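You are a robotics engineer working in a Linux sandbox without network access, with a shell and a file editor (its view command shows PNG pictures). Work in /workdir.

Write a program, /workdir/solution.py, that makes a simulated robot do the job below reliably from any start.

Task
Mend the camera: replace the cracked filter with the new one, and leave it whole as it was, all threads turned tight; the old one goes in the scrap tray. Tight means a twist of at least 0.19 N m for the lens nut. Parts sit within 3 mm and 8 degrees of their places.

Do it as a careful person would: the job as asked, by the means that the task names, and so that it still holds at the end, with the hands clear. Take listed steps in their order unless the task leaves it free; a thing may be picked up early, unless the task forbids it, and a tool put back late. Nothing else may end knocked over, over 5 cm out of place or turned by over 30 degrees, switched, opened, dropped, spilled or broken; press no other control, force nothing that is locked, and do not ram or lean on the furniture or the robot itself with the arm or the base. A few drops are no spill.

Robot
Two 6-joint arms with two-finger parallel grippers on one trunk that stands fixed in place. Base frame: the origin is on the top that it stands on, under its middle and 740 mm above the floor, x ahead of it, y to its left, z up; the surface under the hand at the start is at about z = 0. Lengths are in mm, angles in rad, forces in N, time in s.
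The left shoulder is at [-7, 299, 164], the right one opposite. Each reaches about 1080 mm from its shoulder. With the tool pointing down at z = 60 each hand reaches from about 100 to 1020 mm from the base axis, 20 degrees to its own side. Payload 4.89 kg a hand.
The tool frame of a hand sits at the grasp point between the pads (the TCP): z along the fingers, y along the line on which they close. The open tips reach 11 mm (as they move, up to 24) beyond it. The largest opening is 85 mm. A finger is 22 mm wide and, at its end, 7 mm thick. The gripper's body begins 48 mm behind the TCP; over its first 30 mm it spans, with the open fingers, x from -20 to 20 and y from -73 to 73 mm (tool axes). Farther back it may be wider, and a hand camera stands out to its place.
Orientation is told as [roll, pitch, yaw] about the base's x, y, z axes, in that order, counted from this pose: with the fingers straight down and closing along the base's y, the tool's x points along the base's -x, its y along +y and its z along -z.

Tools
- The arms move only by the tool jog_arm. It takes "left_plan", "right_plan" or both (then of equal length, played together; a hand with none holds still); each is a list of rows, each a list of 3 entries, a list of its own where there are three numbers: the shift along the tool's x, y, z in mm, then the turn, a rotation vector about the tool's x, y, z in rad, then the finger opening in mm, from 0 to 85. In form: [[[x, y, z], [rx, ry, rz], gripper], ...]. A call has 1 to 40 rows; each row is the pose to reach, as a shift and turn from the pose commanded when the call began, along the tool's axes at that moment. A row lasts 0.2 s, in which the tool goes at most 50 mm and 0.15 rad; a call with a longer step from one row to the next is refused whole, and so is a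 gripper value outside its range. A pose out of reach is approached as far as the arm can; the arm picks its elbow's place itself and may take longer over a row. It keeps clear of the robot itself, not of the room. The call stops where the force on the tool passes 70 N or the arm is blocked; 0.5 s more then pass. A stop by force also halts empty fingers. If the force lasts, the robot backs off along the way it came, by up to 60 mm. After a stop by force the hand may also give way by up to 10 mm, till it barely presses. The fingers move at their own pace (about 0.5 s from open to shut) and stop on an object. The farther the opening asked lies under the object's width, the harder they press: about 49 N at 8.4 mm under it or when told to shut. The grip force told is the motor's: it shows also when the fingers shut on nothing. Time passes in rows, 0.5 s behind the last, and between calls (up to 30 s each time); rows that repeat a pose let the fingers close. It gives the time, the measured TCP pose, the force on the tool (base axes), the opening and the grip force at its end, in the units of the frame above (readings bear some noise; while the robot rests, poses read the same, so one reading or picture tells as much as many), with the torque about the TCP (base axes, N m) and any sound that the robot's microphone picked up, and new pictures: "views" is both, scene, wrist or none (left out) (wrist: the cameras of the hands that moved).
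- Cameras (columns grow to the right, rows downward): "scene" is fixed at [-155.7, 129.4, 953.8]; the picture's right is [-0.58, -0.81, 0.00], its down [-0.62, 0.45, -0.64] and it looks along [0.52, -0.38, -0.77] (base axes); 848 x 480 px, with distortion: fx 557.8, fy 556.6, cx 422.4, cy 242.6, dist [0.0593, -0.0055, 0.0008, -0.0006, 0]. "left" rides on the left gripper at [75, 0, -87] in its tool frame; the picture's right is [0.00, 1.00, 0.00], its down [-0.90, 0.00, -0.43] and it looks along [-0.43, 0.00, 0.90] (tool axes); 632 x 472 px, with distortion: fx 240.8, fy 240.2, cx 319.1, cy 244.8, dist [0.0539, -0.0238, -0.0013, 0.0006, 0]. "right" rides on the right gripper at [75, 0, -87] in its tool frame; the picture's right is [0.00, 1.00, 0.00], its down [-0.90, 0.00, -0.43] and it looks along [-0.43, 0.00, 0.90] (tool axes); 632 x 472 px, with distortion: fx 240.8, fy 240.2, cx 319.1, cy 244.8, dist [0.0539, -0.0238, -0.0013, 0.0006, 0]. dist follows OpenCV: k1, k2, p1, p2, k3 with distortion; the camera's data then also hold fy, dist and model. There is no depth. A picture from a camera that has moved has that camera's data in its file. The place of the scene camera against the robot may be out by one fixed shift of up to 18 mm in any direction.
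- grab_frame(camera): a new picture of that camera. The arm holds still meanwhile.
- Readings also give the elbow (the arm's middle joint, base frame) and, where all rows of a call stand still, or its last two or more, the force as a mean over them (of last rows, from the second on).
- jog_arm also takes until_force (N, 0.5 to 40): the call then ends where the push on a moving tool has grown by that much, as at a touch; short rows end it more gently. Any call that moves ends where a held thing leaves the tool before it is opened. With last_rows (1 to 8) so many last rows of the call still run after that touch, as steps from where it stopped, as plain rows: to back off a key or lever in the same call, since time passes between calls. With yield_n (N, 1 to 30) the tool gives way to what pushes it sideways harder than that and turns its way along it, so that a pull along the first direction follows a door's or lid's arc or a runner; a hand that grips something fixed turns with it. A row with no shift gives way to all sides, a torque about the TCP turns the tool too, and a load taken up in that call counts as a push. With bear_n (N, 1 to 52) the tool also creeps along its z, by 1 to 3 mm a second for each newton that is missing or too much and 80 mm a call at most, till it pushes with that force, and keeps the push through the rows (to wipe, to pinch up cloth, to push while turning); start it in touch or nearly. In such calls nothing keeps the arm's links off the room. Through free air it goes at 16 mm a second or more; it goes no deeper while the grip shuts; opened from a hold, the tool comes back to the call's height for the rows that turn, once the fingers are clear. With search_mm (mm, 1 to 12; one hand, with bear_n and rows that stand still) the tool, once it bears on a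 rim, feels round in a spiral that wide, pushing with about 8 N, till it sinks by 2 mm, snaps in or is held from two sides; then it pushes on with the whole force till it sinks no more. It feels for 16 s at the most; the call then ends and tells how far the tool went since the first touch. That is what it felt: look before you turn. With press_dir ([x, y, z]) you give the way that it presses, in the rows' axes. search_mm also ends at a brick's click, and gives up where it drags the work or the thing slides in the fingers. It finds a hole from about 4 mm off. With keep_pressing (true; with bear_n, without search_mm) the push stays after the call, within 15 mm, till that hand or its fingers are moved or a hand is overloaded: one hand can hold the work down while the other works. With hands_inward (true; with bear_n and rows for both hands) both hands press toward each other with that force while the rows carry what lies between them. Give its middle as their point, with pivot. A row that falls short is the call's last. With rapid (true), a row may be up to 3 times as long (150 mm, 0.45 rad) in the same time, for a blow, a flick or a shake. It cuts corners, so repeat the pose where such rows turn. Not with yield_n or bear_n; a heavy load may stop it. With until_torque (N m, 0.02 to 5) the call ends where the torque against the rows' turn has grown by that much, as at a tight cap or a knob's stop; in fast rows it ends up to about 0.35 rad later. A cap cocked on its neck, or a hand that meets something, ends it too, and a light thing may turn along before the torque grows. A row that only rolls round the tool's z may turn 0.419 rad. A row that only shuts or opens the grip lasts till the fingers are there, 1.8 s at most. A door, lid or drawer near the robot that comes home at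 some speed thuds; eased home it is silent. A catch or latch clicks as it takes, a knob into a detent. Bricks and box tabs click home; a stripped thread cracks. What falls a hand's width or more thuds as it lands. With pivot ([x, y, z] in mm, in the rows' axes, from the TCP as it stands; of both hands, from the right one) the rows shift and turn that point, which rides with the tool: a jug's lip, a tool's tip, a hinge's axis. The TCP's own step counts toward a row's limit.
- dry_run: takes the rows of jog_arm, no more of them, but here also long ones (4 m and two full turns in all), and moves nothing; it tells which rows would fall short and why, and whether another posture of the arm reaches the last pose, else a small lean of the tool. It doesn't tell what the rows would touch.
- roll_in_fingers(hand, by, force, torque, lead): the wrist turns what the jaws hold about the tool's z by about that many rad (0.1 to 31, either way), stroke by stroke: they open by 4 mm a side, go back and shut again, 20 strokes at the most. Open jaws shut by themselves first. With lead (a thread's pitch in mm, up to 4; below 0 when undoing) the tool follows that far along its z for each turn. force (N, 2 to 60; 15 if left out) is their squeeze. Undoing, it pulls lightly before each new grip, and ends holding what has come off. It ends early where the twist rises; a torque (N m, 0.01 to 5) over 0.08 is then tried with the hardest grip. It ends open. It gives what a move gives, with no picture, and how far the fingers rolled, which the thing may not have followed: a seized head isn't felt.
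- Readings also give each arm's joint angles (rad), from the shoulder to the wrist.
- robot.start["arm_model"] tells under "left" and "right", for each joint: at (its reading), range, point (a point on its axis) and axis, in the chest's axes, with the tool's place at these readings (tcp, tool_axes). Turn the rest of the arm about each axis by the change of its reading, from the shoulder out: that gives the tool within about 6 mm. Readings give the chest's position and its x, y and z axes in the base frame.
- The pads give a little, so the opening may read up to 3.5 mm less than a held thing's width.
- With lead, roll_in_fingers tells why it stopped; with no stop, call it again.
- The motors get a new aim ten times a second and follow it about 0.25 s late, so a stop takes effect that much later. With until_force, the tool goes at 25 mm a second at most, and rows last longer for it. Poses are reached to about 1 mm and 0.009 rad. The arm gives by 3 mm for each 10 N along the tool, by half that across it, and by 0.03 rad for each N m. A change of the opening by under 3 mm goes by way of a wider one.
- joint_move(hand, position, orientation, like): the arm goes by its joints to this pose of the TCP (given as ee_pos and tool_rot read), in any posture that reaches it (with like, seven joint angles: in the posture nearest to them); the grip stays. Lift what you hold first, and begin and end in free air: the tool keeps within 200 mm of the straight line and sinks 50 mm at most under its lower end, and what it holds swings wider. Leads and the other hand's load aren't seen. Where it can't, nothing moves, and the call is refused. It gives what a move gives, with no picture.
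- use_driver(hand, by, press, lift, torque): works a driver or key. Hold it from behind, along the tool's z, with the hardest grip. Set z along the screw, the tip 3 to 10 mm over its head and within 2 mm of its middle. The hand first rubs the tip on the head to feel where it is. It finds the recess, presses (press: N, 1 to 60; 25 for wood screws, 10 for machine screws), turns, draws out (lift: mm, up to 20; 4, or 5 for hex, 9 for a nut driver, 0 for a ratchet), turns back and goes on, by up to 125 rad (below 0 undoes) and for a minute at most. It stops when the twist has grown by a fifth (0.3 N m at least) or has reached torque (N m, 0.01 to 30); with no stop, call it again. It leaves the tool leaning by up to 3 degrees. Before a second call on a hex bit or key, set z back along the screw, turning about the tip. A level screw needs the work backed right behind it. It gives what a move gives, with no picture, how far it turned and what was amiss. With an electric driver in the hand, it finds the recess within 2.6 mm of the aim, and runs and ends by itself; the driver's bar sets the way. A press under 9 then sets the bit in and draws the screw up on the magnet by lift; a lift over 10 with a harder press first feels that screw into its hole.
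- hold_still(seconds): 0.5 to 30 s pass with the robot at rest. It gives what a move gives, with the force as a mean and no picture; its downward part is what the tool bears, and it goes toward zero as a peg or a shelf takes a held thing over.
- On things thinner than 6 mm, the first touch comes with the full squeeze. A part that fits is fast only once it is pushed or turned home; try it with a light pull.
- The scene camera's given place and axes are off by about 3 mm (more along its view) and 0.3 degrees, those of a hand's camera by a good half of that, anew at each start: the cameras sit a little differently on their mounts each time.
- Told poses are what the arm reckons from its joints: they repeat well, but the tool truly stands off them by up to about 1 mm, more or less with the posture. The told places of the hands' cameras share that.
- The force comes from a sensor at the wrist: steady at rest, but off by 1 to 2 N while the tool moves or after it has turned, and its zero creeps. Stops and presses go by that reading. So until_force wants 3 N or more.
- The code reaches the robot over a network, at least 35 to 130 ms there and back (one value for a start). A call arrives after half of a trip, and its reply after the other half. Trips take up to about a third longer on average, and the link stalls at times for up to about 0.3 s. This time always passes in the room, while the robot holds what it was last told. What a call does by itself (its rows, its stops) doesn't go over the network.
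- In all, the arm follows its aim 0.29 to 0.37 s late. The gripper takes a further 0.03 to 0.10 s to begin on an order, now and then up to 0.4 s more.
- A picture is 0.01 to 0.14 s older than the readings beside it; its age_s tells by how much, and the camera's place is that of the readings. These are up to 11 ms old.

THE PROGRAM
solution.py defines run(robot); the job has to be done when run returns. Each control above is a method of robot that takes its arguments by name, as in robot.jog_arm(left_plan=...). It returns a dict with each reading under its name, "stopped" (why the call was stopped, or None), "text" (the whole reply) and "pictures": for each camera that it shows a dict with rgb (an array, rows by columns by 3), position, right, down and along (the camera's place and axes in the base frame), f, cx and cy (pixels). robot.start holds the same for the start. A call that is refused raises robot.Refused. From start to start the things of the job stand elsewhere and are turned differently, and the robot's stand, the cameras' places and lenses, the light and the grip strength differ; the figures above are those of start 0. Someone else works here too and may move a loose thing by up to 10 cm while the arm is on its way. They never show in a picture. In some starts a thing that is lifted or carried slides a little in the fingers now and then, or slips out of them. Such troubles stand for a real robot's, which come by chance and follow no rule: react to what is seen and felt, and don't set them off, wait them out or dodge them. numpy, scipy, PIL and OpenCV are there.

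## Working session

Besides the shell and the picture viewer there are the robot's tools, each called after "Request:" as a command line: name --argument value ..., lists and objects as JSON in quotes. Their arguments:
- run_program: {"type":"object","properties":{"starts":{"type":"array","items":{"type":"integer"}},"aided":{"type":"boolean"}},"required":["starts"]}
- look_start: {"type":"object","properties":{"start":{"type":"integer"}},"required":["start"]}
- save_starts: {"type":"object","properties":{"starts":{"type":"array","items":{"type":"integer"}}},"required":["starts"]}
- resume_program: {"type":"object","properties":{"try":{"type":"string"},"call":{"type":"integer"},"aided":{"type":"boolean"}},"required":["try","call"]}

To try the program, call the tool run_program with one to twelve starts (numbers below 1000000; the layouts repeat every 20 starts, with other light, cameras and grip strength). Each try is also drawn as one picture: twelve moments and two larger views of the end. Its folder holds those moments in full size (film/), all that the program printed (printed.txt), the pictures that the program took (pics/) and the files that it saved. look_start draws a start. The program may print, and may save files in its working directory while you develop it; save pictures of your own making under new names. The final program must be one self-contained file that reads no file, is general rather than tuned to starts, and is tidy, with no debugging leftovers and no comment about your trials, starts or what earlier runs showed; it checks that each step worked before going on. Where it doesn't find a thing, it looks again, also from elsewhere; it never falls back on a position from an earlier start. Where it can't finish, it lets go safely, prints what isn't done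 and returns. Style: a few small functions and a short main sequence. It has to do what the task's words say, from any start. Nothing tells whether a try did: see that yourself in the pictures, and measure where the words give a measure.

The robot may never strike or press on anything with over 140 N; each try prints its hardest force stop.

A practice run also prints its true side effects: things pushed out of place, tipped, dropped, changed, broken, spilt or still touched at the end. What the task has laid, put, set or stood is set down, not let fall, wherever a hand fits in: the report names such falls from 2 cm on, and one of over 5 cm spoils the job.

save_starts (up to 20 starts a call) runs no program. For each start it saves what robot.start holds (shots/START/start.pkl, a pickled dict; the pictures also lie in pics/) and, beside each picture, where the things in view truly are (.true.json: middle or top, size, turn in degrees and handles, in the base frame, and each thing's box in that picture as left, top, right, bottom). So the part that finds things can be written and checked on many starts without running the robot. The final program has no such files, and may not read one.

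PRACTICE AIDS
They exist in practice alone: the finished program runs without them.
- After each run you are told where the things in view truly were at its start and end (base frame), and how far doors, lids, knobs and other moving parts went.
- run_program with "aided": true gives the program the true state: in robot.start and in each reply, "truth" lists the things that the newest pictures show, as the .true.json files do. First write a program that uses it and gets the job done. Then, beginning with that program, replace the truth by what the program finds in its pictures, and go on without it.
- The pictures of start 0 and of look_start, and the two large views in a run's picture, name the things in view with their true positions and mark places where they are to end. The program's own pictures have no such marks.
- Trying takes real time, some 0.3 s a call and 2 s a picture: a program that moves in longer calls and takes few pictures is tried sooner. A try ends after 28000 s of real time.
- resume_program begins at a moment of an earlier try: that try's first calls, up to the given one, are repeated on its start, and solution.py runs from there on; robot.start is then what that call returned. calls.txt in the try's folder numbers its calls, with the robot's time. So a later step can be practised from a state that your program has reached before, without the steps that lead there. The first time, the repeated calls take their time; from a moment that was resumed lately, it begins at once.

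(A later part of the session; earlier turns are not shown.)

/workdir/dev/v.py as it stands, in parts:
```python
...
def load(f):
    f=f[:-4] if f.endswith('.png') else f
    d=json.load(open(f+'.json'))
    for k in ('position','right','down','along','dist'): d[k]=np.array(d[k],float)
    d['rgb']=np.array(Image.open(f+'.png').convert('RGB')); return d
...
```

View /workdir/pics/a.png

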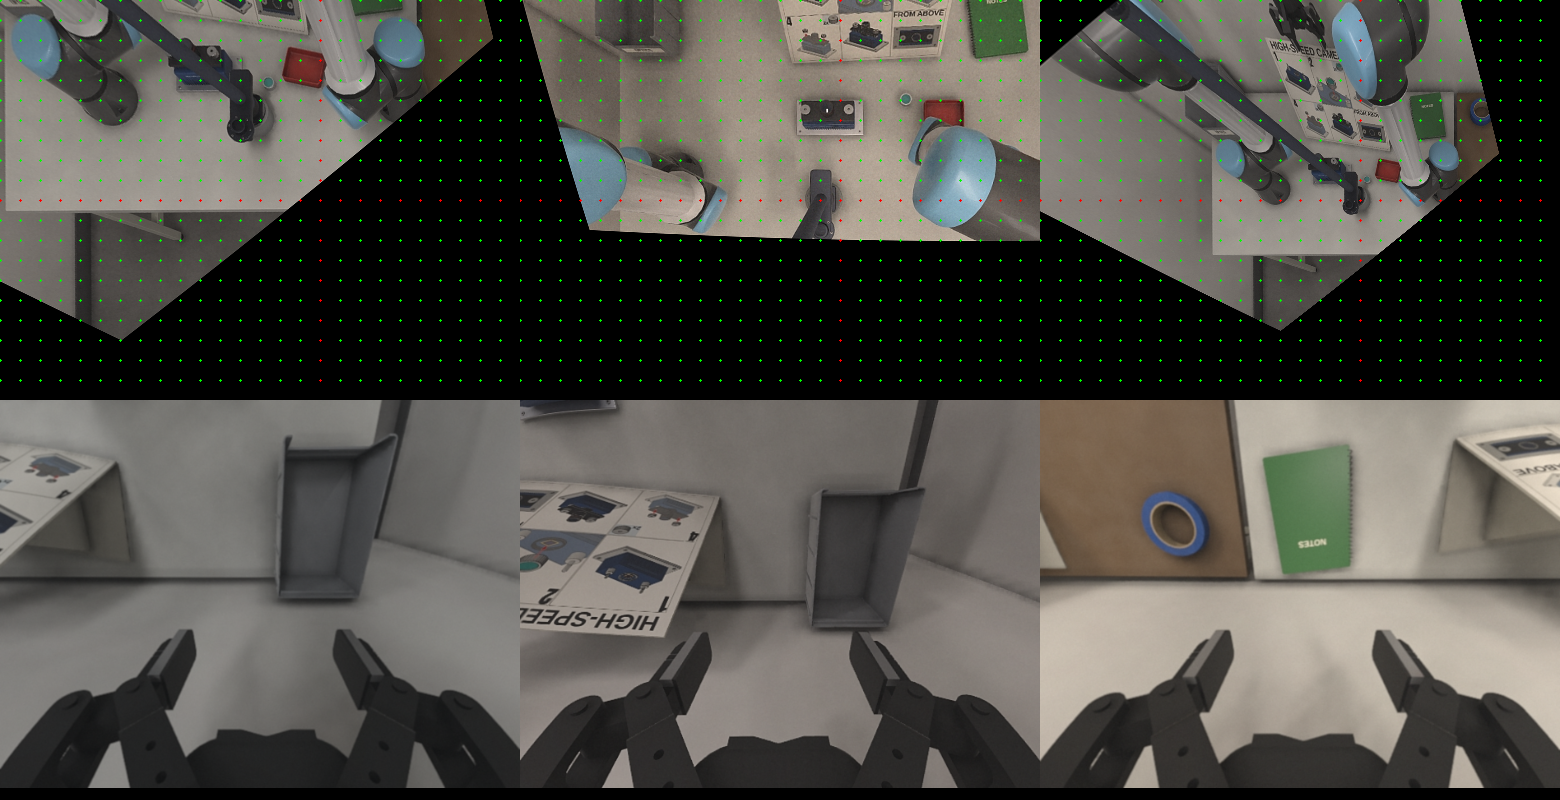

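```bash
cd /workdir; cat > dev/lib1.py <<'E'
import numpy as np, cv2, pickle
from scipy.spatial.transform import Rotation
TOOL_DOWN = np.diag([-1.0, 1.0, -1.0])
def tool_axes(rpy): return Rotation.from_euler('xyz', rpy).as_matrix() @ TOOL_DOWN
def wrap(a): return (a + np.pi) % (2*np.pi) - np.pi
class Hand:
    def __init__(s, robot, side):
        s.robot, s.side, s.r = robot, side, robot.start
        s.sign = 1 if side == 'left' else -1
        s.base = np.array([60, 420.*s.sign])
        s.opening = min(85., s.width) if s.r[side+'_finger_force']<3 else s.width-8
    pos = property(lambda s: np.array(s.r[s.side + '_ee_pos'], float))
    axes = property(lambda s: tool_axes(s.r[s.side + '_tool_rot']))
    width = property(lambda s: s.r[s.side + '_gripper_width'])
    force = property(lambda s: np.array(s.r[s.side + '_contact_force'], float))
    @property
    def yaw(s):
        q = s.r[s.side+'_joint angles']; rough = s.sign*(q[6]-q[0])
        return rough + wrap(s.r[s.side+'_tool_rot'][2]-rough)
    def show(s, tag):
        r=s.r; k=s.side
        print(tag, k[0], 't',r['time_s'], 'p', r[k+'_ee_pos'], 'r', r[k+'_tool_rot'], 'F', r[k+'_contact_force'], 'Tz', r[k+'_torque'][2], 'w', r[k+'_gripper_width'], 'g', r[k+'_finger_force'], 'stop', (r['stopped'] or '')[:90])
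        extra=[l for l in r['text'].split('\n') if not l.startswith(('time_s','left_','right_','chest','left joints','right joints','stopped'))]
        if extra: print('     ', ' | '.join(extra)[:300])
    def jog(s, rows, **kw):
        s.r = s.robot.jog_arm(**{s.side + '_plan': rows}, **kw); return s.r
    def row(s, p, yaw):
        w = Rotation.from_matrix(s.axes.T @ tool_axes([0,0,yaw])).as_rotvec()
        if abs(yaw-s.yaw) > 2 and w[2]*(s.yaw-yaw) < 0: w *= 1-2*np.pi/np.linalg.norm(w)
        return [(s.axes.T@(np.array(p,float)-s.pos)).tolist(), w.tolist(), float(s.opening)]
    def go(s, p, yaw=None, opening=None, step=45., **kw):
        if opening is not None: s.opening = opening
        yaw = s.yaw if yaw is None else yaw
        a = np.append(s.pos, s.yaw); b = np.append(p, yaw)
        n = int(max(1, np.ceil(np.linalg.norm((b-a)[:3])/step), np.ceil(abs(b[3]-a[3])/0.14)))
        rows = [s.row(q[:3], q[3]) for q in np.linspace(a, b, n+1)[1:]]
        return s.jog(rows+rows[-1:], **kw)
    def dry(s, way):
        return s.robot.dry_run(**{s.side+'_plan':[s.row(p,y) for p,y in way]})['text'].replace('\n',' ')[:150]
    def fingers(s, g):
        s.opening = g; return s.jog([[[0,0,0],[0,0,0],float(g)]])
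    def pic(s, tag=''):
        r = s.robot.grab_frame(camera=s.side); p = r['pictures'][s.side]
        for t in r.get('truth',[]): TRUTH[t['name']]=t
        LOG.append(dict(tag=tag, side=s.side, pic=p, pos=s.pos, axes=s.axes, yaw=s.yaw, width=s.width, truth=r.get('truth')))
        return r
TRUTH={}; LOG=[]
E
cat > dev/e6.py <<'E'
def run(robot):
    R = Hand(robot,'right'); L = Hand(robot,'left')
    for t in robot.start['truth']: TRUTH[t['name']]=t
    try:
        for H in (R,L):
            H.go([*H.pos[:2],390]); H.go([370,H.sign*330,390]); H.show('ready')
        R.go([380,-560,390],-0.5); R.go([230,-760,380],-1.2); R.go([-150,-850,380],-2.1); R.show('park')
        for p in ([290,120,380],[230,120,380],[230,-90,380],[290,-90,380]):
            L.go(p,0); L.show('survey'); L.pic('survey')
        c=np.array(TRUTH['lens block']['centre'][:2]); f=TRUTH['new filter']['centre'][:2]
        t=TRUTH['scrap tray']; t=t.get('centre',t.get('top'))[:2]
        L.go([*c,260],0); L.show('high'); L.pic('high')
        for yaw,z in ((1.57,175),(0,150),(-1.57,175)):
            L.go([*c,z],yaw); L.show('cal'); L.pic('cal')
        L.opening=48
        for name,p,z in (('filter',f,28),('tray',t,32),('nutL',c+[0,56],106),('nutR',c-[0,56],106),('seat',c,86)):
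            print(name,p,''.join('.' if 'every' in L.dry([([230,p[1],175],y),([*p,175],y),([*p,z],y)]) else '#' for y in np.radians([-180,-135,-90,-45,0,45,90])))
    finally:
        pickle.dump(LOG,open('log.pkl','wb'))
E
cat dev/lib1.py dev/e6.py > solution.py; df -h /workdir | tail -1
```

```text
/dev/vda        252G  1.5G   80G   2% /
```

Request:
run_program --starts '[1,19,14]' --aided true

```text
start 1: the program ran to its end; ended at 38 s after 58 calls; force stops 0; side effects: none; picture: runs/007_start1/film.png
truly, at the start (base frame, mm): new filter middle [100.0, -39.0, 7.0], turned 66.0 degrees; lens block middle [130.0, 135.0, 89.0], turned -90.0 degrees; lens nut middle [130.0, 191.0, 88.0], turned -90.0 degrees; lens nut middle [130.0, 79.0, 88.0], turned -90.0 degrees; scrap tray top [142.0, -142.0, 4.0], turned 78.0 degrees; leaflet middle [372.0, 39.0, 133.0], turned -100.0 degrees; parts bin middle [420.0, 635.0, 63.0], turned -90.0 degrees; scrap tray middle [142.0, -142.0, 11.0], turned 78.0 degrees
truly, at the end (base frame, mm): new filter middle [100.0, -39.0, 7.0], turned 66.0 degrees; lens block middle [130.0, 135.0, 89.0], turned -90.0 degrees; lens nut middle [130.0, 191.0, 88.0], turned -90.0 degrees; lens nut middle [130.0, 79.0, 88.0], turned -90.0 degrees; scrap tray top [142.0, -142.0, 4.0], turned 78.0 degrees; leaflet middle [372.0, 39.0, 133.0], turned -100.0 degrees; scrap tray middle [142.0, -142.0, 11.0], turned 78.0 degrees; white mailer left front ear middle [-118.0, -954.0, 2.0], turned to -0.0 degrees (shut 90.0, open 0.0); white mailer left inner wall middle [-30.0, -879.0, 2.0], turned to 0.0 degrees (shut 90.0, open 0.0); white mailer left wall top middle [-30.0, -912.0, 2.0], turned to 0.0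 degrees (shut 90.0, open 0.0); white mailer left outer wall middle [-30.0, -946.0, 2.0], turned to -0.0 degrees (shut 90.0, open 0.0); vision chip case middle [15.0, -760.0, 9.0], turned -6.0 degrees; white mailer left back ear middle [58.0, -954.0, 2.0], turned to 0.0 degrees (shut 90.0, open 0.0); white mailer front wall middle [-119.0, -1080.0, 2.0], turned to 0.0 degrees (shut 90.0, open 0.0)
truly, parts that move: white mailer left front ear turns from 90 (shut) to 0 (open) degrees: -0 at the start, -0 to -0 on the way, -0 at the end; white mailer left inner wall turns from 90 (shut) to 0 (open) degrees: 0 at the start, 0 to 0 on the way, 0 at the end; white mailer left wall top turns from 90 (shut) to 0 (open) degrees: 0 at the start, 0 to 0 on the way, 0 at the end; white mailer left outer wall turns from 90 (shut) to 0 (open) degrees: -0 at the start, -0 to -0 on the way, -0 at the end; white mailer left back ear turns from 90 (shut) to 0 (open) degrees: 0 at the start, 0 to 0 on the way, 0 at the end; white mailer front wall turns from 90 (shut) to 0 (open) degrees: 0 at the start, 0 to 0 on the way, 0 at the end
ready r t 4.3 p [370.1, -329.6, 390.4] r [0.0, 0.0, 0.002] F [0.3, -0.1, 0.0] Tz -0.01 w 85.3 g 0.1 stop 
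ready l t 7.4 p [369.7, 329.7, 389.6] r [0.001, -0.002, 0.002] F [1.3, 0.4, -0.2] Tz 0.01 w 85.3 g 0.1 stop 
park r t 14.4 p [-150.7, -849.1, 380.1] r [-0.003, -0.002, -2.105] F [-5.4, 5.7, -4.6] Tz 0.08 w 85.3 g 0.0 stop 
survey l t 16.4 p [290.2, 120.1, 380.6] r [0.001, 0.0, 0.002] F [1.0, 0.8, -0.1] Tz 0.0 w 85.3 g 0.1 stop 
survey l t 17.8 p [230.5, 120.7, 380.1] r [0.0, -0.002, 0.002] F [0.8, 0.2, -0.1] Tz 0.0 w 85.3 g 0.2 stop 
survey l t 20.1 p [228.6, -90.1, 380.0] r [-0.002, 0.005, -0.005] F [-0.1, 0.4, -0.3] Tz 0.0 w 85.3 g 0.0 stop 
survey l t 21.5 p [290.5, -90.0, 379.8] r [0.005, -0.002, 0.003] F [0.1, 0.5, -0.4] Tz 0.01 w 85.3 g 0.0 stop 
high l t 24.0 p [130.3, 134.7, 259.2] r [-0.009, -0.002, 0.004] F [1.0, 0.1, -0.3] Tz 0.01 w 85.3 g 0.1 stop 
cal l t 27.4 p [129.7, 135.1, 175.0] r [0.0, -0.002, 1.565] F [-1.0, -0.8, 3.0] Tz 0.14 w 85.3 g 0.0 stop 
cal l t 30.9 p [129.6, 135.1, 150.0] r [0.002, -0.002, 0.002] F [0.6, 0.0, 0.3] Tz 0.02 w 85.3 g 0.1 stop 
cal l t 34.4 p [130.2, 135.6, 175.4] r [-0.007, -0.002, -1.57] F [1.3, 1.9, -3.2] Tz -0.13 w 85.3 g 0.0 stop 
filter [100.0, -39.0] ......#
tray [142.0, -142.0] .......
nutL [130. 191.] .......
nutR [130.  79.] .......
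seat [130. 135.] .......

start 19: the program ran to its end; ended at 33 s after 58 calls; force stops 0; side effects: none; picture: runs/007_start19/film.png
truly, at the start (base frame, mm): new filter middle [230.0, -12.0, 7.0], turned -147.0 degrees; lens block middle [130.0, 35.0, 89.0], turned -90.0 degrees; lens nut middle [130.0, 91.0, 88.0], turned -90.0 degrees; lens nut middle [130.0, -21.0, 88.0], turned -90.0 degrees; scrap tray top [45.0, -236.0, 4.0], turned 93.0 degrees; leaflet middle [395.0, -66.0, 133.0], turned -83.0 degrees; notebook middle [410.0, -435.0, 7.0], turned -83.0 degrees
truly, at the end (base frame, mm): new filter middle [230.0, -12.0, 7.0], turned -147.0 degrees; lens block middle [130.0, 35.0, 89.0], turned -90.0 degrees; lens nut middle [130.0, 91.0, 88.0], turned -90.0 degrees; lens nut middle [130.0, -21.0, 88.0], turned -90.0 degrees; scrap tray top [45.0, -236.0, 4.0], turned 93.0 degrees; leaflet middle [395.0, -66.0, 133.0], turned -83.0 degrees; scrap tray middle [45.0, -236.0, 11.0], turned 93.0 degrees; vision chip case middle [15.0, -860.0, 9.0], turned -6.0 degrees; white mailer left inner wall middle [-29.0, -979.0, 2.0], turned to 0.0 degrees (shut 90.0, open 0.0); white mailer left wall top middle [-29.0, -1012.0, 2.0], turned to 0.0 degrees (shut 90.0, open 0.0); white mailer left front ear middle [-118.0, -1054.0, 2.0], turned to -0.0 degrees (shut 90.0, open 0.0); white mailer left outer wall middle [-29.0, -1046.0, 2.0], turned to -0.0 degrees (shut 90.0, open 0.0)
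truly, parts that move: white mailer left inner wall turns from 90 (shut) to 0 (open) degrees: 0 at the start, 0 to 0 on the way, 0 at the end; white mailer left wall top turns from 90 (shut) to 0 (open) degrees: 0 at the start, 0 to 0 on the way, 0 at the end; white mailer left front ear turns from 90 (shut) to 0 (open) degrees: -0 at the start, -0 to -0 on the way, -0 at the end; white mailer left outer wall turns from 90 (shut) to 0 (open) degrees: -0 at the start, -0 to -0 on the way, -0 at the end
ready r t 3.0 p [369.7, -329.7, 390.0] r [0.002, -0.002, 0.0] F [0.1, -0.3, 0.3] Tz 0.0 w 85.2 g 0.1 stop 
ready l t 5.9 p [369.5, 330.0, 390.1] r [-0.002, 0.0, 0.002] F [0.0, -1.4, -0.3] Tz -0.01 w 85.2 g 0.0 stop 
park r t 12.9 p [-150.6, -848.1, 379.4] r [0.005, 0.005, -2.105] F [6.6, 2.4, -2.6] Tz -0.01 w 85.2 g 0.0 stop 
survey l t 14.8 p [289.9, 120.5, 379.5] r [0.002, -0.002, 0.0] F [-0.3, -0.7, -1.3] Tz -0.01 w 85.2 g 0.0 stop 
survey l t 16.1 p [230.0, 120.2, 380.0] r [0.0, -0.002, 0.0] F [-0.4, -0.1, -0.2] Tz 0.0 w 85.2 g 0.0 stop 
survey l t 18.1 p [229.6, -89.9, 379.4] r [0.002, 0.0, 0.0] F [0.2, -0.3, 0.3] Tz 0.0 w 85.2 g 0.1 stop 
survey l t 19.4 p [290.4, -90.1, 379.8] r [0.0, 0.004, 0.0] F [0.0, -0.2, -0.4] Tz -0.02 w 85.2 g 0.1 stop 
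high l t 21.5 p [130.1, 34.8, 259.9] r [-0.002, 0.002, 0.002] F [1.2, -0.6, -0.8] Tz 0.0 w 85.2 g 0.1 stop 
cal l t 24.9 p [130.7, 34.7, 175.3] r [0.0, -0.004, 1.564] F [3.2, -3.6, -2.7] Tz 0.03 w 85.2 g 0.1 stop 
cal l t 28.2 p [130.1, 34.8, 150.0] r [-0.002, 0.0, 0.007] F [0.1, 0.4, -0.9] Tz 0.01 w 85.2 g 0.0 stop 
cal l t 31.5 p [129.6, 35.5, 174.7] r [0.001, -0.003, -1.576] F [-3.7, 2.9, 2.7] Tz -0.03 w 85.2 g 0.1 stop 
filter [230.0, -12.0] .......
tray [45.0, -236.0] .......
nutL [130.  91.] .......
nutR [130. -21.] .......
seat [130.  35.] .......

start 14: the program ran to its end; ended at 35 s after 58 calls; force stops 0; side effects: none; picture: runs/007_start14/film.png
truly, at the start (base frame, mm): new filter middle [165.0, -186.0, 7.0], turned 51.0 degrees; lens block middle [130.0, -15.0, 89.0], turned -90.0 degrees; lens nut middle [130.0, 41.0, 88.0], turned -90.0 degrees; lens nut middle [130.0, -71.0, 88.0], turned -90.0 degrees; scrap tray top [46.0, -178.0, 4.0], turned 137.0 degrees; leaflet middle [351.0, -27.0, 133.0], turned -81.0 degrees; notebook middle [410.0, -485.0, 7.0], turned -83.0 degrees; masking tape middle [425.0, -750.0, 13.0], turned -90.0 degrees
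truly, at the end (base frame, mm): new filter middle [165.0, -186.0, 7.0], turned 51.0 degrees; lens block middle [130.0, -15.0, 89.0], turned -90.0 degrees; lens nut middle [130.0, 41.0, 88.0], turned -90.0 degrees; lens nut middle [130.0, -71.0, 88.0], turned -90.0 degrees; scrap tray top [46.0, -178.0, 4.0], turned 137.0 degrees; leaflet middle [351.0, -27.0, 133.0], turned -81.0 degrees; scrap tray middle [46.0, -178.0, 11.0], turned 137.0 degrees; vision chip case middle [15.0, -910.0, 9.0], turned -6.0 degrees; white mailer left inner wall middle [-30.0, -1029.0, 2.0], turned to 0.0 degrees (shut 90.0, open 0.0)
truly, parts that move: white mailer left inner wall turns from 90 (shut) to 0 (open) degrees: 0 at the start, 0 to 0 on the way, 0 at the end
ready r t 3.8 p [369.7, -330.4, 389.9] r [-0.002, -0.002, -0.003] F [0.3, -0.7, 0.0] Tz 0.01 w 85.2 g 0.0 stop 
ready l t 7.9 p [369.6, 329.8, 389.9] r [-0.002, 0.0, 0.0] F [0.5, -0.6, -0.5] Tz 0.0 w 85.2 g 0.1 stop 
park r t 14.9 p [-149.9, -848.5, 379.9] r [0.0, 0.0, -2.101] F [-0.6, 0.6, -0.2] Tz 0.03 w 85.2 g 0.1 stop 
survey l t 16.8 p [289.8, 119.9, 379.5] r [0.002, 0.0, -0.002] F [0.4, 0.5, 0.2] Tz -0.01 w 85.2 g 0.0 stop 
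survey l t 18.2 p [230.5, 120.0, 379.8] r [0.0, 0.0, 0.0] F [0.7, -0.3, 0.2] Tz -0.02 w 85.2 g 0.0 stop 
survey l t 20.2 p [230.7, -89.7, 380.1] r [0.002, 0.0, -0.002] F [0.3, -0.4, 0.4] Tz 0.01 w 85.2 g 0.0 stop 
survey l t 21.6 p [289.8, -89.3, 380.1] r [0.0, 0.002, 0.0] F [-0.7, -0.5, 0.8] Tz -0.02 w 85.2 g 0.1 stop 
high l t 23.6 p [130.2, -16.2, 259.9] r [0.0, 0.0, 0.0] F [1.0, -0.2, 0.1] Tz 0.01 w 85.2 g 0.0 stop 
cal l t 27.0 p [129.6, -15.6, 174.8] r [0.002, -0.002, 1.572] F [-3.0, 3.3, -3.9] Tz -0.01 w 85.2 g 0.1 stop 
cal l t 30.4 p [130.7, -14.7, 150.5] r [0.0, 0.0, 0.0] F [-0.5, -0.4, 0.7] Tz -0.01 w 85.2 g 0.1 stop 
cal l t 33.8 p [129.5, -14.7, 174.6] r [0.004, -0.005, -1.569] F [3.7, -4.4, 4.5] Tz -0.01 w 85.2 g 0.1 stop 
filter [165.0, -186.0] .......
tray [46.0, -178.0] .......
nutL [130.  41.] .......
nutR [130. -71.] .......
seat [130. -15.] .......
```

```bash
cd /workdir; cat > dev/e7.py <<'E'
import sys
def rz(a): return Rotation.from_euler('z', a).as_matrix()
def box(xy, yaw, size, z0=0): return (np.array([*xy[:2], z0+size[2]/2]), rz(yaw), np.array(size)/2)
def leaflet_box(front, yaw):
    A = rz(yaw) @ Rotation.from_euler('y', np.radians(27)).as_matrix()
    half = np.array([2,210,149.])
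    return (np.array([*front,0.])+A@[2,0,149], A, half)
def hand_spheres(H, p, yaw, opening):
    w = opening/2
    S = [(0,s*y,z,r) for s in (1,-1) for y,z,r in ((w+4,14,11),(w+6,-6,13),(w+18,-32,17),(w+25,-55,19),(54,-72,21))]
    S += [(0,0,-70,28),(0,0,-110,42),(0,0,-170,48),(80,0,-100,23),(55,0,-112,18),(-45,0,-98,26),(0,0,-242,60)]
    S = np.array(S,float); p=np.atleast_2d(p).astype(float)
    C = p[:,None]+S[:,:3]@tool_axes([0,0,yaw]).T
    d = p[:,:2]-H.base; a = np.arctan2(d[:,1],d[:,0])+H.sign*np.arcsin(np.minimum(1,127/np.hypot(*d.T)))
    u = np.stack([np.cos(a),np.sin(a),0*a],-1); v = H.sign*np.stack([-np.sin(a),np.cos(a),0*a],-1)
    W = np.stack([p+[0,0,242]-100*u+k*v for k in (0,70,140)],1)
    return np.concatenate([C,W],1), np.append(S[:,3],[50,50,55])
def clearance(C, r, boxes):
    out = np.full(len(C), 1e3)
    for c,A,h in boxes:
        q = np.abs((C-c)@A)-h
        out = np.minimum(out,(np.linalg.norm(np.maximum(q,0),axis=-1)+np.minimum(q.max(-1),0)-r).min(-1))
    return out
def room(H,p,yaw,opening,boxes,block=False):
    C,r = hand_spheres(H,p,yaw,opening)
    L = [(0,y,36,30) for y in (-48,0,48)] if block else [(0,0,18,16)]
    L=np.array(L,float)
    C = np.concatenate([C,np.atleast_2d(p)[:,None]+L[:,:3]@tool_axes([0,0,yaw]).T],1)
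    return clearance(C,np.append(r,L[:,3]),boxes)
YAWS=np.radians([0,-30,30,-60,60,-90,90,-120,-150])
W={}
def others(*names): return [b for k,b in W.items() if k not in names]
def spot(H,src,z,opening,block=False):
    P=np.array([(x,y,z) for x in range(80,460,10) for y in range(-350,351,10)],float)
    P=P[(np.hypot(*(P[:,:2]-H.base).T)>275)&(P[:,0]<W['body'][0][0]+170)]
    best=None
    for yaw in YAWS[:7]:
        c=room(H,P,yaw,opening,others(),block)
        s=np.minimum(c,40)*10-np.hypot(*(P[:,:2]-src[:2]).T)-20*abs(yaw)
        i=s.argmax()
        if best is None or s[i]>best[0]: best=(s[i],P[i],yaw,c[i])
    print('spot',best); return best[1],best[2]
def best_yaw(H,p,opening,*skip):
    s=[min(room(H,p,y,opening,others(*skip))[0],30)-2*abs(y) for y in YAWS]
    print('yaws',np.round(s)); return YAWS[int(np.argmax(s))]
class Lost(Exception): pass
def travel(H,p,yaw,z=155,held=False):
    way=[[*H.pos[:2],z]] if abs(H.pos[2]-z)>5 else []
    yaws=[H.yaw]*len(way)
    line=np.linspace(H.pos[:2],p[:2],20)
    if np.hypot(*line.T).min()<min(110,np.hypot(*line[0])-3,np.hypot(*line[-1])-3):
        way.append([170,line[10,1],z]); yaws.append(yaw)
    way.append([*p[:2],z]); yaws.append(yaw)
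    for q,y in zip(way,yaws):
        H.go(q,y); H.show('travel')
        if held: check(H)
def check(H):
    if H.r[H.side+'_finger_force']<5: raise Lost()
def things(r,name): return [t for t in r['truth'] if t['name']==name]
def where(r,name,near):
    ts=things(r,name)
    t=min(ts,key=lambda t:np.linalg.norm(np.array(t.get('centre',t.get('top'))[:2])-near[:2]))
    print('   T',name,t.get('centre',t.get('top')),t['yaw'],t.get('tilt'))
    return np.array(t.get('centre',t.get('top'))), np.radians(t['yaw'])
def exact(H,p,yaw=None):
    for _ in range(3):
        H.go(p,yaw)
        if np.linalg.norm(H.pos-p)<0.5: break
def lower(H,p,yaw):
    H.go(p+[0,0,14],yaw); H.show('near'); check(H)
    H.go(p-[0,0,6],yaw,step=3,until_force=5); H.show('touch'); check(H)
def park_part(H,name,key,z,opening,size,block=False):
    p,yaw=spot(H,H.pos,z,opening,block)
    travel(H,p,yaw,held=True); where(H.pic('over spot '+key),name,H.pos)
    lower(H,p,yaw); H.fingers(opening)
    W[key]=box(p,yaw+np.pi/2,size); return p,yaw
def fetch(H,name,key,p,z,dia,yaw=None):
    opening=dia+22
    H.opening=opening
    for _ in range(3):
        y=best_yaw(H,np.array([*p[:2],z]),opening,key) if yaw is None else yaw
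        travel(H,p,y); p,a=where(H.pic('far '+key),name,p)
        H.go([*p[:2],z+45],y); q,a=where(H.pic('near '+key),name,p)
        if np.linalg.norm(q-p)>5: p=q; continue
        H.go([*p[:2],z+10],y); exact(H,np.array([*p[:2],z]),y); H.fingers(dia-8); H.show('grip')
        if H.r[H.side+'_finger_force']>5: break
        H.fingers(opening)
    where(H.pic('gripped '+key),name,p); del W[key]
    return a
def insert(H,name,key,p,yaw,hover,dia):
    travel(H,p,yaw,held=True); exact(H,p+[0,0,hover],yaw); H.show('hover'); check(H)
    q,a=where(H.pic('hover '+key),name,p)
    p=p+[*(p-q)[:2],0]
    H.go(p-[0,0,4],yaw,step=3,until_force=5); H.show('touch'); check(H)
    where(H.pic('touch '+key),name,p)
    if H.pos[2]>p[2]+1.5:
        H.jog([[[0,0,0],[0,0,0],float(H.opening)]]*4,bear_n=8,search_mm=4); H.show('search')
        where(H.pic('searched '+key),name,p)
def job(robot):
    R = Hand(robot,'right'); H = L = Hand(robot,'left')
    for t in robot.start['truth']: TRUTH[t['name']]=t
    for A in (R,L):
        A.go([*A.pos[:2],390]); A.go([370,A.sign*330,390])
    R.go([380,-560,390],-0.5); R.go([230,-760,380],-1.2); R.go([-150,-850,380],-2.1)
    for p in ([290,120,380],[230,120,380],[230,-90,380],[290,-90,380]):
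        L.go(p,0); L.pic('survey')
    c=np.array(TRUTH['lens block']['centre'][:2]); f=np.array(TRUTH['new filter']['centre'])
    t=TRUTH['scrap tray']; tray=np.array(t.get('centre',t.get('top')))
    lf=TRUTH['leaflet']; a=np.radians(lf['yaw']+90)
    W.update(body=box(c,0,(66,144,95)),foot=box(c,0,(100,190,8)),lens=box(c,0,(36,36,118)),tray=box(tray,np.radians(t['yaw']),(110,90,22)),
             new=box(f,0,(34,34,14)),post=box((-15,0),0,(170,100,135)),pole=box((-40,0),0,(110,40,900)),
             leaflet=leaflet_box(np.array(lf['centre'][:2])-96*np.array([np.cos(a),np.sin(a)]),a))
    L.go([*c,260],0); L.pic('high')
    for yaw,z in ((1.57,175),(0,150),(-1.57,175)):
        L.go([*c,z],yaw); L.pic('cal')
    nuts={'nutL':c+[0,56],'nutR':c-[0,56]}; at={}
    try:
        for key,n in nuts.items():
            H.opening=38; travel(H,n,-1.57); H.go([*n,120]); H.go([*n,106],step=5,until_force=8); H.show('at nut')
            for i in range(6):
                H.r=robot.roll_in_fingers(hand=H.side,by=-31,force=30,lead=-1.0,torque=0.8); H.show('roll')
                if H.width<28: break
                H.opening=38; H.go([*n,H.pos[2]])
            H.opening=17; where(H.pic('off '+key),'lens nut',n)
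            H.go(H.pos+[0,0,15],step=5,until_force=10); H.show('lift'); check(H)
            at[key]=park_part(H,'lens nut',key,26,48,(26,26,15))
        H.opening=56; travel(H,c,0); H.pic('bare block'); H.go([*c,125]); exact(H,np.array([*c,110.]),0); H.fingers(27); H.show('grip lens')
        where(H.pic('gripped seated block'),'lens block',c)
        H.go(H.pos+[0,0,22],step=5,until_force=15); H.show('lift'); check(H)
        at['block']=park_part(H,'lens block','block',51,56,(138,52,59),True)
        travel(H,c,0); H.pic('far old'); H.go([*c,125],0,50); p,_=where(H.pic('near old'),'cracked filter',c)
        H.go([*p[:2],96]); exact(H,np.array([*p[:2],86.5])); H.fingers(26); H.show('grip old'); where(H.pic('gripped old'),'cracked filter',c)
        y=best_yaw(H,np.array([*tray[:2],32]),46,'tray')
        travel(H,tray,y,held=True); r=H.pic('over tray'); tray,a=where(r,'scrap tray',tray); where(r,'cracked filter',tray)
        W['tray']=box(tray,a,(110,90,22))
        H.go([*tray[:2],100],y); tray,a=where(H.pic('near tray'),'scrap tray',tray)
        lower(H,np.array([*tray[:2],32.5]),y); H.fingers(46); H.go([*tray[:2],110]); where(H.pic('in tray'),'cracked filter',tray)
        fetch(H,'new filter','new',f,28.5,34)
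        insert(H,'new filter','new',np.array([*c,86.5]),0,16,34); H.fingers(48); H.go([*c,125]); where(H.pic('placed new'),'new filter',c)
        a=fetch(H,'lens block','block',at['block'][0],51,36,at['block'][1])
        insert(H,'lens block','block',np.array([*c,110.]),H.yaw+wrap(-np.pi/2-a),30,36); H.fingers(56); H.go([*c,155]); where(H.pic('placed block'),'lens block',c)
        for key,n in nuts.items():
            fetch(H,'lens nut',key,at[key][0],26,26)
            insert(H,'lens nut',key,np.array([*n,112.]),0,18,26)
            for i in range(6):
                H.r=robot.roll_in_fingers(hand=H.side,by=31,force=15,lead=1.0,torque=0.3); H.show('roll')
                if H.r['stopped']: break
                H.opening=38; H.go([*n,H.pos[2]])
            where(H.pic('tight '+key),'lens nut',n)
            H.opening=38; H.go([*n,106]); H.fingers(0)
            for k in range(7):
                H.jog([[[0,0,0],[0,0,0.015],0.]]*2)
                T=[robot.hold_still(seconds=0.5)[H.side+'_torque'][2] for _ in range(4)]
                print('twist',round(H.yaw,3),T,round(np.mean(T),2))
                if np.mean(T)>0.33: break
            H.fingers(38); H.go([*n,140]); where(H.pic('done '+key),'lens nut',n)
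        H.go([*H.pos[:2],250]); H.go([*c,260],0); H.pic('end')
        return 'done'
    except Lost:
        H.show('LOST'); r=H.pic('lost'); H.fingers(85); H.go([*H.pos[:2],200]); r=H.pic('lost'); print(r['truth'])
        return 'LOST after '+LOG[-3]['tag']
def run(robot):
    out=sys.stdout; sys.stdout=open('trace.txt','w')
    try: res=job(robot)
    finally:
        sys.stdout.close(); sys.stdout=out; pickle.dump(LOG,open('log.pkl','wb'))
    print(res)
E
cat dev/lib1.py dev/e7.py > solution.py
```

```text
(no output)
```

Request:
run_program --starts '[1,2,3,5,10,15]' --aided true

```text
start 1: the program ran to its end; ended at 951 s after 259 calls; force stops 0; side effects: none; picture: runs/008_start1/film.png
truly, at the start (base frame, mm): new filter middle [100.0, -39.0, 7.0], turned 66.0 degrees; lens block middle [130.0, 135.0, 89.0], turned -90.0 degrees; lens nut middle [130.0, 191.0, 88.0], turned -90.0 degrees; lens nut middle [130.0, 79.0, 88.0], turned -90.0 degrees; scrap tray top [142.0, -142.0, 4.0], turned 78.0 degrees; leaflet middle [372.0, 39.0, 133.0], turned -100.0 degrees; parts bin middle [420.0, 635.0, 63.0], turned -90.0 degrees; scrap tray middle [142.0, -142.0, 11.0], turned 78.0 degrees
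truly, at the end (base frame, mm): lens block middle [131.0, 135.0, 89.0], turned -90.0 degrees; lens nut middle [130.0, 191.0, 88.0], turned 151.0 degrees; lens nut middle [130.0, 79.0, 88.0], turned 150.0 degrees; cracked filter middle [141.0, -142.0, 11.0], turned -90.0 degrees; scrap tray top [142.0, -142.0, 4.0], turned 78.0 degrees; leaflet middle [372.0, 39.0, 133.0], turned -100.0 degrees; scrap tray middle [142.0, -142.0, 11.0], turned 78.0 degrees; white mailer left front ear middle [-118.0, -954.0, 2.0], turned to -0.0 degrees (shut 90.0, open 0.0); white mailer left inner wall middle [-30.0, -879.0, 2.0], turned to 0.0 degrees (shut 90.0, open 0.0); white mailer left wall top middle [-30.0, -912.0, 2.0], turned to 0.0 degrees (shut 90.0, open 0.0); white mailer left outer wall middle [-30.0, -946.0, 2.0], turned to -0.0 degrees (shut 90.0, open 0.0); vision chip case middle [15.0, -760.0, 9.0], turned -6.0 degrees; white mailer front wall middle [-119.0, -1080.0, 2.0], turned to 0.0 degrees (shut 90.0, open 0.0); white mailer left back ear middle [58.0, -954.0, 2.0], turned to 0.0 degrees (shut 90.0, open 0.0)
truly, parts that move: white mailer left inner wall turns from 90 (shut) to 0 (open) degrees: 0 at the start, 0 to 0 on the way, 0 at the end; white mailer left front ear turns from 90 (shut) to 0 (open) degrees: -0 at the start, -0 to -0 on the way, -0 at the end; white mailer left wall top turns from 90 (shut) to 0 (open) degrees: 0 at the start, 0 to 0 on the way, 0 at the end; white mailer left outer wall turns from 90 (shut) to 0 (open) degrees: -0 at the start, -0 to -0 on the way, -0 at the end; white mailer front wall turns from 90 (shut) to 0 (open) degrees: 0 at the start, 0 to 0 on the way, 0 at the end; white mailer left back ear turns from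 90 (shut) to 0 (open) degrees: 0 at the start, 0 to 0 on the way, 0 at the end
done

start 2: the program ran to its end; ended at 511 s after 131 calls; force stops 0; side effects: none; picture: runs/008_start2/film.png
truly, at the start (base frame, mm): lens block middle [130.0, -65.0, 89.0], turned -90.0 degrees; lens nut middle [130.0, -9.0, 88.0], turned -90.0 degrees; lens nut middle [130.0, -121.0, 88.0], turned -90.0 degrees; scrap tray top [143.0, -258.0, 4.0], turned 163.0 degrees; leaflet middle [375.0, 53.0, 133.0], turned -96.0 degrees; notebook middle [410.0, -535.0, 7.0], turned -83.0 degrees
truly, at the end (base frame, mm): new filter middle [28.0, -283.0, 7.0], turned 84.0 degrees; lens block middle [220.0, -91.0, 30.0], turned -90.0 degrees; lens nut middle [221.0, 89.0, 8.0], turned 1.0 degrees; lens nut middle [129.0, 130.0, 8.0], turned 0.0 degrees; cracked filter middle [143.0, -259.0, 11.0], turned -90.0 degrees; scrap tray top [143.0, -258.0, 4.0], turned 163.0 degrees; scrap tray middle [143.0, -258.0, 11.0], turned 163.0 degrees; vision chip case middle [15.0, -960.0, 9.0], turned -6.0 degrees
LOST after gripped new

start 3: the program ran to its end; ended at 1002 s after 275 calls; force stops 0; side effects: none; picture: runs/008_start3/film.png
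truly, at the start (base frame, mm): new filter middle [322.0, -238.0, 7.0], turned 117.0 degrees; lens block middle [230.0, -65.0, 89.0], turned -90.0 degrees; lens nut middle [230.0, -9.0, 88.0], turned -90.0 degrees; lens nut middle [230.0, -121.0, 88.0], turned -90.0 degrees; scrap tray top [165.0, -291.0, 4.0], turned -27.0 degrees; leaflet middle [449.0, 26.0, 133.0], turned -98.0 degrees; notebook middle [510.0, -535.0, 7.0], turned -83.0 degrees; masking tape middle [525.0, -800.0, 13.0], turned -90.0 degrees
truly, at the end (base frame, mm): lens block middle [230.0, -65.0, 89.0], turned -90.0 degrees; lens nut middle [230.0, -9.0, 88.0], turned 158.0 degrees; lens nut middle [230.0, -121.0, 88.0], turned -61.0 degrees; cracked filter middle [165.0, -290.0, 11.0], turned -90.0 degrees; scrap tray top [165.0, -291.0, 4.0], turned -27.0 degrees; leaflet middle [454.0, 24.0, 133.0], turned -97.0 degrees; scrap tray middle [165.0, -291.0, 11.0], turned -27.0 degrees
done

start 5: the program ran to its end; ended at 954 s after 248 calls; force stops 0; side effects: none; picture: runs/008_start5/film.png
truly, at the start (base frame, mm): new filter middle [81.0, -69.0, 7.0], turned -21.0 degrees; lens block middle [180.0, 35.0, 89.0], turned -90.0 degrees; lens nut middle [180.0, 91.0, 88.0], turned -90.0 degrees; lens nut middle [180.0, -21.0, 88.0], turned -90.0 degrees; scrap tray top [156.0, -194.0, 4.0], turned -37.0 degrees; leaflet middle [379.0, 134.0, 133.0], turned -89.0 degrees; notebook middle [460.0, -435.0, 7.0], turned -83.0 degrees
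truly, at the end (base frame, mm): lens block middle [180.0, 35.0, 89.0], turned -90.0 degrees; lens nut middle [180.0, 91.0, 88.0], turned 144.0 degrees; lens nut middle [180.0, -21.0, 88.0], turned -28.0 degrees; cracked filter middle [156.0, -194.0, 11.0], turned -90.0 degrees; scrap tray top [156.0, -194.0, 4.0], turned -37.0 degrees; leaflet middle [379.0, 134.0, 133.0], turned -89.0 degrees; scrap tray middle [156.0, -194.0, 11.0], turned -37.0 degrees; vision chip case middle [65.0, -860.0, 9.0], turned -6.0 degrees; white mailer left inner wall middle [21.0, -979.0, 2.0], turned to 0.0 degrees (shut 90.0, open 0.0); white mailer left front ear middle [-68.0, -1054.0, 2.0], turned to -0.0 degrees (shut 90.0, open 0.0); white mailer left wall top middle [21.0, -1012.0, 2.0], turned to 0.0 degrees (shut 90.0, open 0.0)
truly, parts that move: white mailer left inner wall turns from 90 (shut) to 0 (open) degrees: 0 at the start, 0 to 0 on the way, 0 at the end; white mailer left front ear turns from 90 (shut) to 0 (open) degrees: -0 at the start, -0 to -0 on the way, -0 at the end; white mailer left wall top turns from 90 (shut) to 0 (open) degrees: 0 at the start, 0 to 0 on the way, 0 at the end
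done

start 10: the program ran to its end; ended at 962 s after 265 calls; force stops 0; side effects: none; picture: runs/008_start10/film.png
truly, at the start (base frame, mm): new filter middle [378.0, 103.0, 7.0], turned -154.0 degrees; lens block middle [280.0, 85.0, 89.0], turned -90.0 degrees; lens nut middle [280.0, 141.0, 88.0], turned -90.0 degrees; lens nut middle [280.0, 29.0, 88.0], turned -90.0 degrees; scrap tray top [280.0, -235.0, 4.0], turned -90.0 degrees; leaflet middle [540.0, 69.0, 133.0], turned -90.0 degrees; notebook middle [560.0, -385.0, 7.0], turned -83.0 degrees; parts bin middle [570.0, 585.0, 63.0], turned -90.0 degrees; scrap tray middle [280.0, -235.0, 11.0], turned -90.0 degrees
truly, at the end (base frame, mm): lens block middle [281.0, 86.0, 89.0], turned -90.0 degrees; lens nut middle [280.0, 141.0, 88.0], turned 146.0 degrees; lens nut middle [280.0, 29.0, 88.0], turned 156.0 degrees; cracked filter middle [280.0, -234.0, 11.0], turned -90.0 degrees; scrap tray top [280.0, -235.0, 4.0], turned -90.0 degrees; leaflet middle [540.0, 69.0, 133.0], turned -90.0 degrees; scrap tray middle [280.0, -235.0, 11.0], turned -90.0 degrees; white mailer left front ear middle [32.0, -1004.0, 2.0], turned to -0.0 degrees (shut 90.0, open 0.0)
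truly, parts that move: white mailer left inner wall turns from 90 (shut) to 0 (open) degrees: 0 at the start, 0 to 0 on the way, 0 at the end; white mailer left wall top turns from 90 (shut) to 0 (open) degrees: 0 at the start, 0 to 0 on the way, 0 at the end; white mailer left front ear turns from 90 (shut) to 0 (open) degrees: -0 at the start, -0 to -0 on the way, -0 at the end
done

start 15: the program ran to its end; ended at 959 s after 270 calls; force stops 0; side effects: none; picture: runs/008_start15/film.png
truly, at the start (base frame, mm): new filter middle [310.0, -164.0, 7.0], turned 108.0 degrees; lens block middle [230.0, 35.0, 89.0], turned -90.0 degrees; lens nut middle [230.0, 91.0, 88.0], turned -90.0 degrees; lens nut middle [230.0, -21.0, 88.0], turned -90.0 degrees; scrap tray top [170.0, -247.0, 4.0], turned -22.0 degrees; leaflet middle [392.0, 165.0, 133.0], turned -84.0 degrees; notebook middle [510.0, -435.0, 7.0], turned -83.0 degrees; parts bin middle [520.0, 535.0, 63.0], turned -90.0 degrees
truly, at the end (base frame, mm): lens block middle [230.0, 36.0, 89.0], turned -89.0 degrees; lens nut middle [230.0, 91.0, 88.0], turned 84.0 degrees; lens nut middle [230.0, -21.0, 88.0], turned 178.0 degrees; cracked filter middle [170.0, -247.0, 11.0], turned -90.0 degrees; scrap tray top [170.0, -247.0, 4.0], turned -22.0 degrees; leaflet middle [392.0, 165.0, 133.0], turned -84.0 degrees; scrap tray middle [170.0, -247.0, 11.0], turned -22.0 degrees
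done
```

```bash
cd /workdir; sh() { sed -e 's/ r \[[^]]*\]//' | cut -c1-210; }; echo S2; sed -n '/T cracked filter \[143.0, -259/,$p' runs/008_start2/trace.txt | head -16 | sh; echo S3; sed -n '/T cracked filter \[165.0, -290.0, 11/,$p' runs/008_start3/trace.txt | head -14 | sh; grep -h "twist " runs/008_start{1,5}/trace.txt | grep -v roll| cut -c1-80; grep -c search runs/008*/trace.txt; python3 - <<'E'
import pickle,numpy as np
for s in (1,2,3,5,10,15):
    L=pickle.load(open(f'/workdir/runs/008_start{s}/log.pkl','rb'))
    last={}; out=[]
    for e in L:
        for t in e['truth']:
            if t['name'] in('new filter','scrap tray','leaflet') and 'centre' in t:
                c=t['centre']
                if t['name'] in last and np.linalg.norm(np.subtract(c,last[t['name']]))>2 and not (t['name']=='new filter' and c[2]>20): out.append((e['tag'],t['name'],last[t['name']],c))
                last[t['name']]=c
    print(s,out)
    h=[]
    for e in L:
        if e['tag'].split()[0] in('over','hover','off') or e['tag']=='near tray':
            t=min((t for t in e['truth'] if 'centre' in t),key=lambda t:np.linalg.norm(t['centre']-e['pos']))
            h.append(e['tag'].replace('over spot','os')+str(np.round(e['axes'].T@(t['centre']-e['pos'])).astype(int))+str(t['tilt']))
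    print('   ',' '.join(h))
E
```

```text
S2
   T cracked filter [143.0, -259.0, 133.0] -90.0 1
   T scrap tray [143.0, -258.0, 4.0] 163.0 None
near l t 476.8 p [143.1, -257.8, 46.5] F [0.0, -0.2, -0.1] Tz 0.0 w 34.0 g 42.1 stop 
touch l t 478.7 p [143.3, -258.6, 32.9] F [-0.1, -0.4, 0.8] Tz 0.02 w 34.0 g 42.2 stop stopped in row 7 (left hand): the force on the tool changed by as much as was asked; the c
   T cracked filter [143.0, -259.0, 11.0] -90.0 0
yaws [30. 28. 29. 12. 13.  3.  3. 11. 25.]
travel l t 482.1 p [143.2, -258.3, 154.9] F [-0.2, -0.1, -0.6] Tz 0.01 w 56.4 g 0.0 stop 
travel l t 483.5 p [27.3, -282.6, 155.0] F [0.3, -0.3, -0.3] Tz 0.0 w 56.4 g 0.0 stop 
   T new filter [28.0, -283.0, 7.0] 84.0 0
   T new filter [28.0, -283.0, 7.0] 84.0 0
grip l t 489.2 p [28.5, -283.0, 114.5] F [-0.1, -0.1, -0.1] Tz 0.02 w 26.4 g 0.0 stop 
yaws [30. 28. 29. 12. 13.  3.  3. 11. 25.]
travel l t 491.3 p [28.5, -282.8, 155.6] F [-0.2, 0.4, -0.4] Tz 0.01 w 56.4 g 0.0 stop 
travel l t 492.4 p [27.5, -282.9, 154.5] F [-0.1, 0.0, -0.4] Tz 0.0 w 56.4 g 0.1 stop 
   T new filter [28.0, -283.0, 7.0] 84.0 0
   T new filter [28.0, -283.0, 7.0] 84.0 0
S3
   T cracked filter [165.0, -290.0, 11.0] -90.0 0
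yaws [19.  4. 19. 13. 17. 20. 20. -2. -8.]
travel l t 484.5 p [165.0, -290.6, 154.9] F [0.2, -0.3, -0.3] Tz -0.03 w 56.4 g 0.1 stop 
travel l t 487.9 p [322.3, -238.1, 154.7] F [-3.7, -0.2, 1.9] Tz 0.06 w 56.4 g 0.1 stop 
   T new filter [322.0, -238.0, 7.0] 117.0 0
   T new filter [322.0, -238.0, 7.0] 117.0 0
grip l t 494.5 p [322.9, -238.1, 28.2] F [-3.3, 0.1, 1.8] Tz 0.08 w 25.5 g 0.2 stop 
yaws [19.  4. 19. 13. 17. 20. 20. -2. -8.]
travel l t 497.3 p [321.7, -238.2, 155.1] F [-3.4, -0.1, 1.6] Tz 0.07 w 56.4 g 0.0 stop 
travel l t 498.5 p [321.9, -238.2, 154.9] F [-3.6, 0.5, 1.9] Tz 0.07 w 56.4 g 0.1 stop 
   T new filter [378.0, -236.0, 7.0] 145.0 0
   T new filter [378.0, -236.0, 7.0] 145.0 0
grip l t 506.9 p [378.9, -235.9, 28.7] F [-3.0, 0.1, 1.9] Tz 0.06 w 33.1 g 29.4 stop 
   T new filter [378.0, -236.0, 7.0] 145.0 0
twist -0.735 [-0.17, 0.12, -0.01, -0.11] -0.04
twist -0.749 [0.2, 0.0, -0.16, -0.16] -0.03
twist -0.763 [-0.11, 0.04, -0.14, -0.12] -0.08
twist -0.779 [-0.07, -0.05, 0.23, 0.24] 0.09
twist -0.794 [0.0, 0.02, 0.02, 0.2] 0.06
twist -0.806 [-0.1, -0.03, -0.06, -0.13] -0.08
twist -0.82 [0.32, 0.29, -0.02, -0.04] 0.14
twist -3.366 [-0.15, -0.09, -0.02, 0.0] -0.06
twist -3.381 [-0.08, 0.01, -0.13, -0.19] -0.1
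twist -3.394 [0.08, -0.1, -0.09, 0.04] -0.02
twist -3.408 [-0.02, -0.03, 0.05, -0.14] -0.04
twist -3.422 [0.07, -0.13, 0.07, -0.15] -0.03
twist -3.434 [0.16, -0.17, -0.02, 0.1] 0.02
twist -3.45 [-0.1, 0.08, -0.01, -0.13] -0.04
twist -0.93 [0.12, 0.29, 0.31, 0.26] 0.24
twist -0.942 [0.1, 0.17, 0.36, 0.11] 0.18
twist -0.956 [0.12, 0.12, 0.3, 0.39] 0.23
twist -0.97 [0.37, 0.37, 0.37, 0.34] 0.36
twist -0.709 [0.03, 0.03, 0.11, 0.07] 0.06
twist -0.726 [0.25, 0.15, 0.17, 0.09] 0.16
twist -0.74 [0.2, 0.22, 0.21, 0.19] 0.2
twist -0.754 [0.26, 0.27, 0.25, 0.22] 0.25
twist -0.77 [0.14, 0.02, 0.05, 0.1] 0.08
twist -0.782 [0.24, 0.29, 0.24, 0.23] 0.25
twist -0.796 [0.2, 0.1, 0.08, 0.14] 0.13
runs/008_start1/trace.txt:0
runs/008_start10/trace.txt:2
runs/008_start15/trace.txt:1
runs/008_start2/trace.txt:0
runs/008_start3/trace.txt:0
runs/008_start5/trace.txt:0
1 []
    off nutL[ 0  0 20]0 os nutL[ 0  0 20]1 off nutR[ 0  0 18]0 os nutR[-1  0 18]0 os block[ 0  0 22]1 over tray[ 0  0 21]0 near tray[ 0  1 21]0 hover new[ 1  1 21]1 hover block[ 1  0 21]0 hover nutL[ 0  0 18]1 hover nutR[ 1  0 19]1
2 []
    off nutL[ 0  0 20]0 os nutL[ 0  0 20]1 off nutR[ 0  0 20]0 os nutR[ 0  0 20]1 os block[ 0  0 21]0 over tray[ 0  0 22]1 near tray[ 0  0 22]1
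3 [('far new', 'new filter', [322.0, -238.0, 7.0], [378.0, -236.0, 7.0]), ('gripped new', 'leaflet', [449.0, 26.0, 133.0], [454.0, 24.0, 133.0])]
    off nutL[ 0  0 20]0 os nutL[ 0  0 19]1 off nutR[ 0  0 19]0 os nutR[ 0  0 19]0 os block[ 0  0 21]1 over tray[ 0  1 22]0 near tray[ 0  0 21]0 hover new[ 0  0 22]0 hover block[ 1  0 22]0 hover nutL[ 0  0 18]1 hover nutR[ 0  1 19]0
5 []
    off nutL[ 0  0 19]0 os nutL[ 0  0 19]1 off nutR[ 0  1 19]0 os nutR[ 0  0 19]0 os block[ 0  0 22]0 over tray[ 0  0 21]1 near tray[ 0  0 22]1 hover new[ 1  0 22]1 hover block[-1  0 22]1 hover nutL[ 0  0 18]2 hover nutR[ 1  0 18]1
10 []
    off nutL[-1  0 19]0 os nutL[ 0  1 19]0 off nutR[-1  0 19]0 os nutR[ 0  1 18]0 os block[ 0  1 25]0 over tray[ 0  1 22]0 near tray[ 0  1 22]1 hover new[ 1  1 22]0 hover block[-1  0 22]1 hover nutL[ 0  0 18]2 hover nutR[ 1  1 19]1
15 []
    off nutL[ 1  0 17]0 os nutL[-1  0 18]0 off nutR[ 1  0 19]0 os nutR[ 1  0 19]0 os block[ 0  0 22]0 over tray[ 0  0 21]0 near tray[ 0  0 21]1 hover new[ 0  0 22]0 hover block[ 0 -1 22]0 hover nutL[ 0  0 19]1 hover nutR[-1  0 19]1
```

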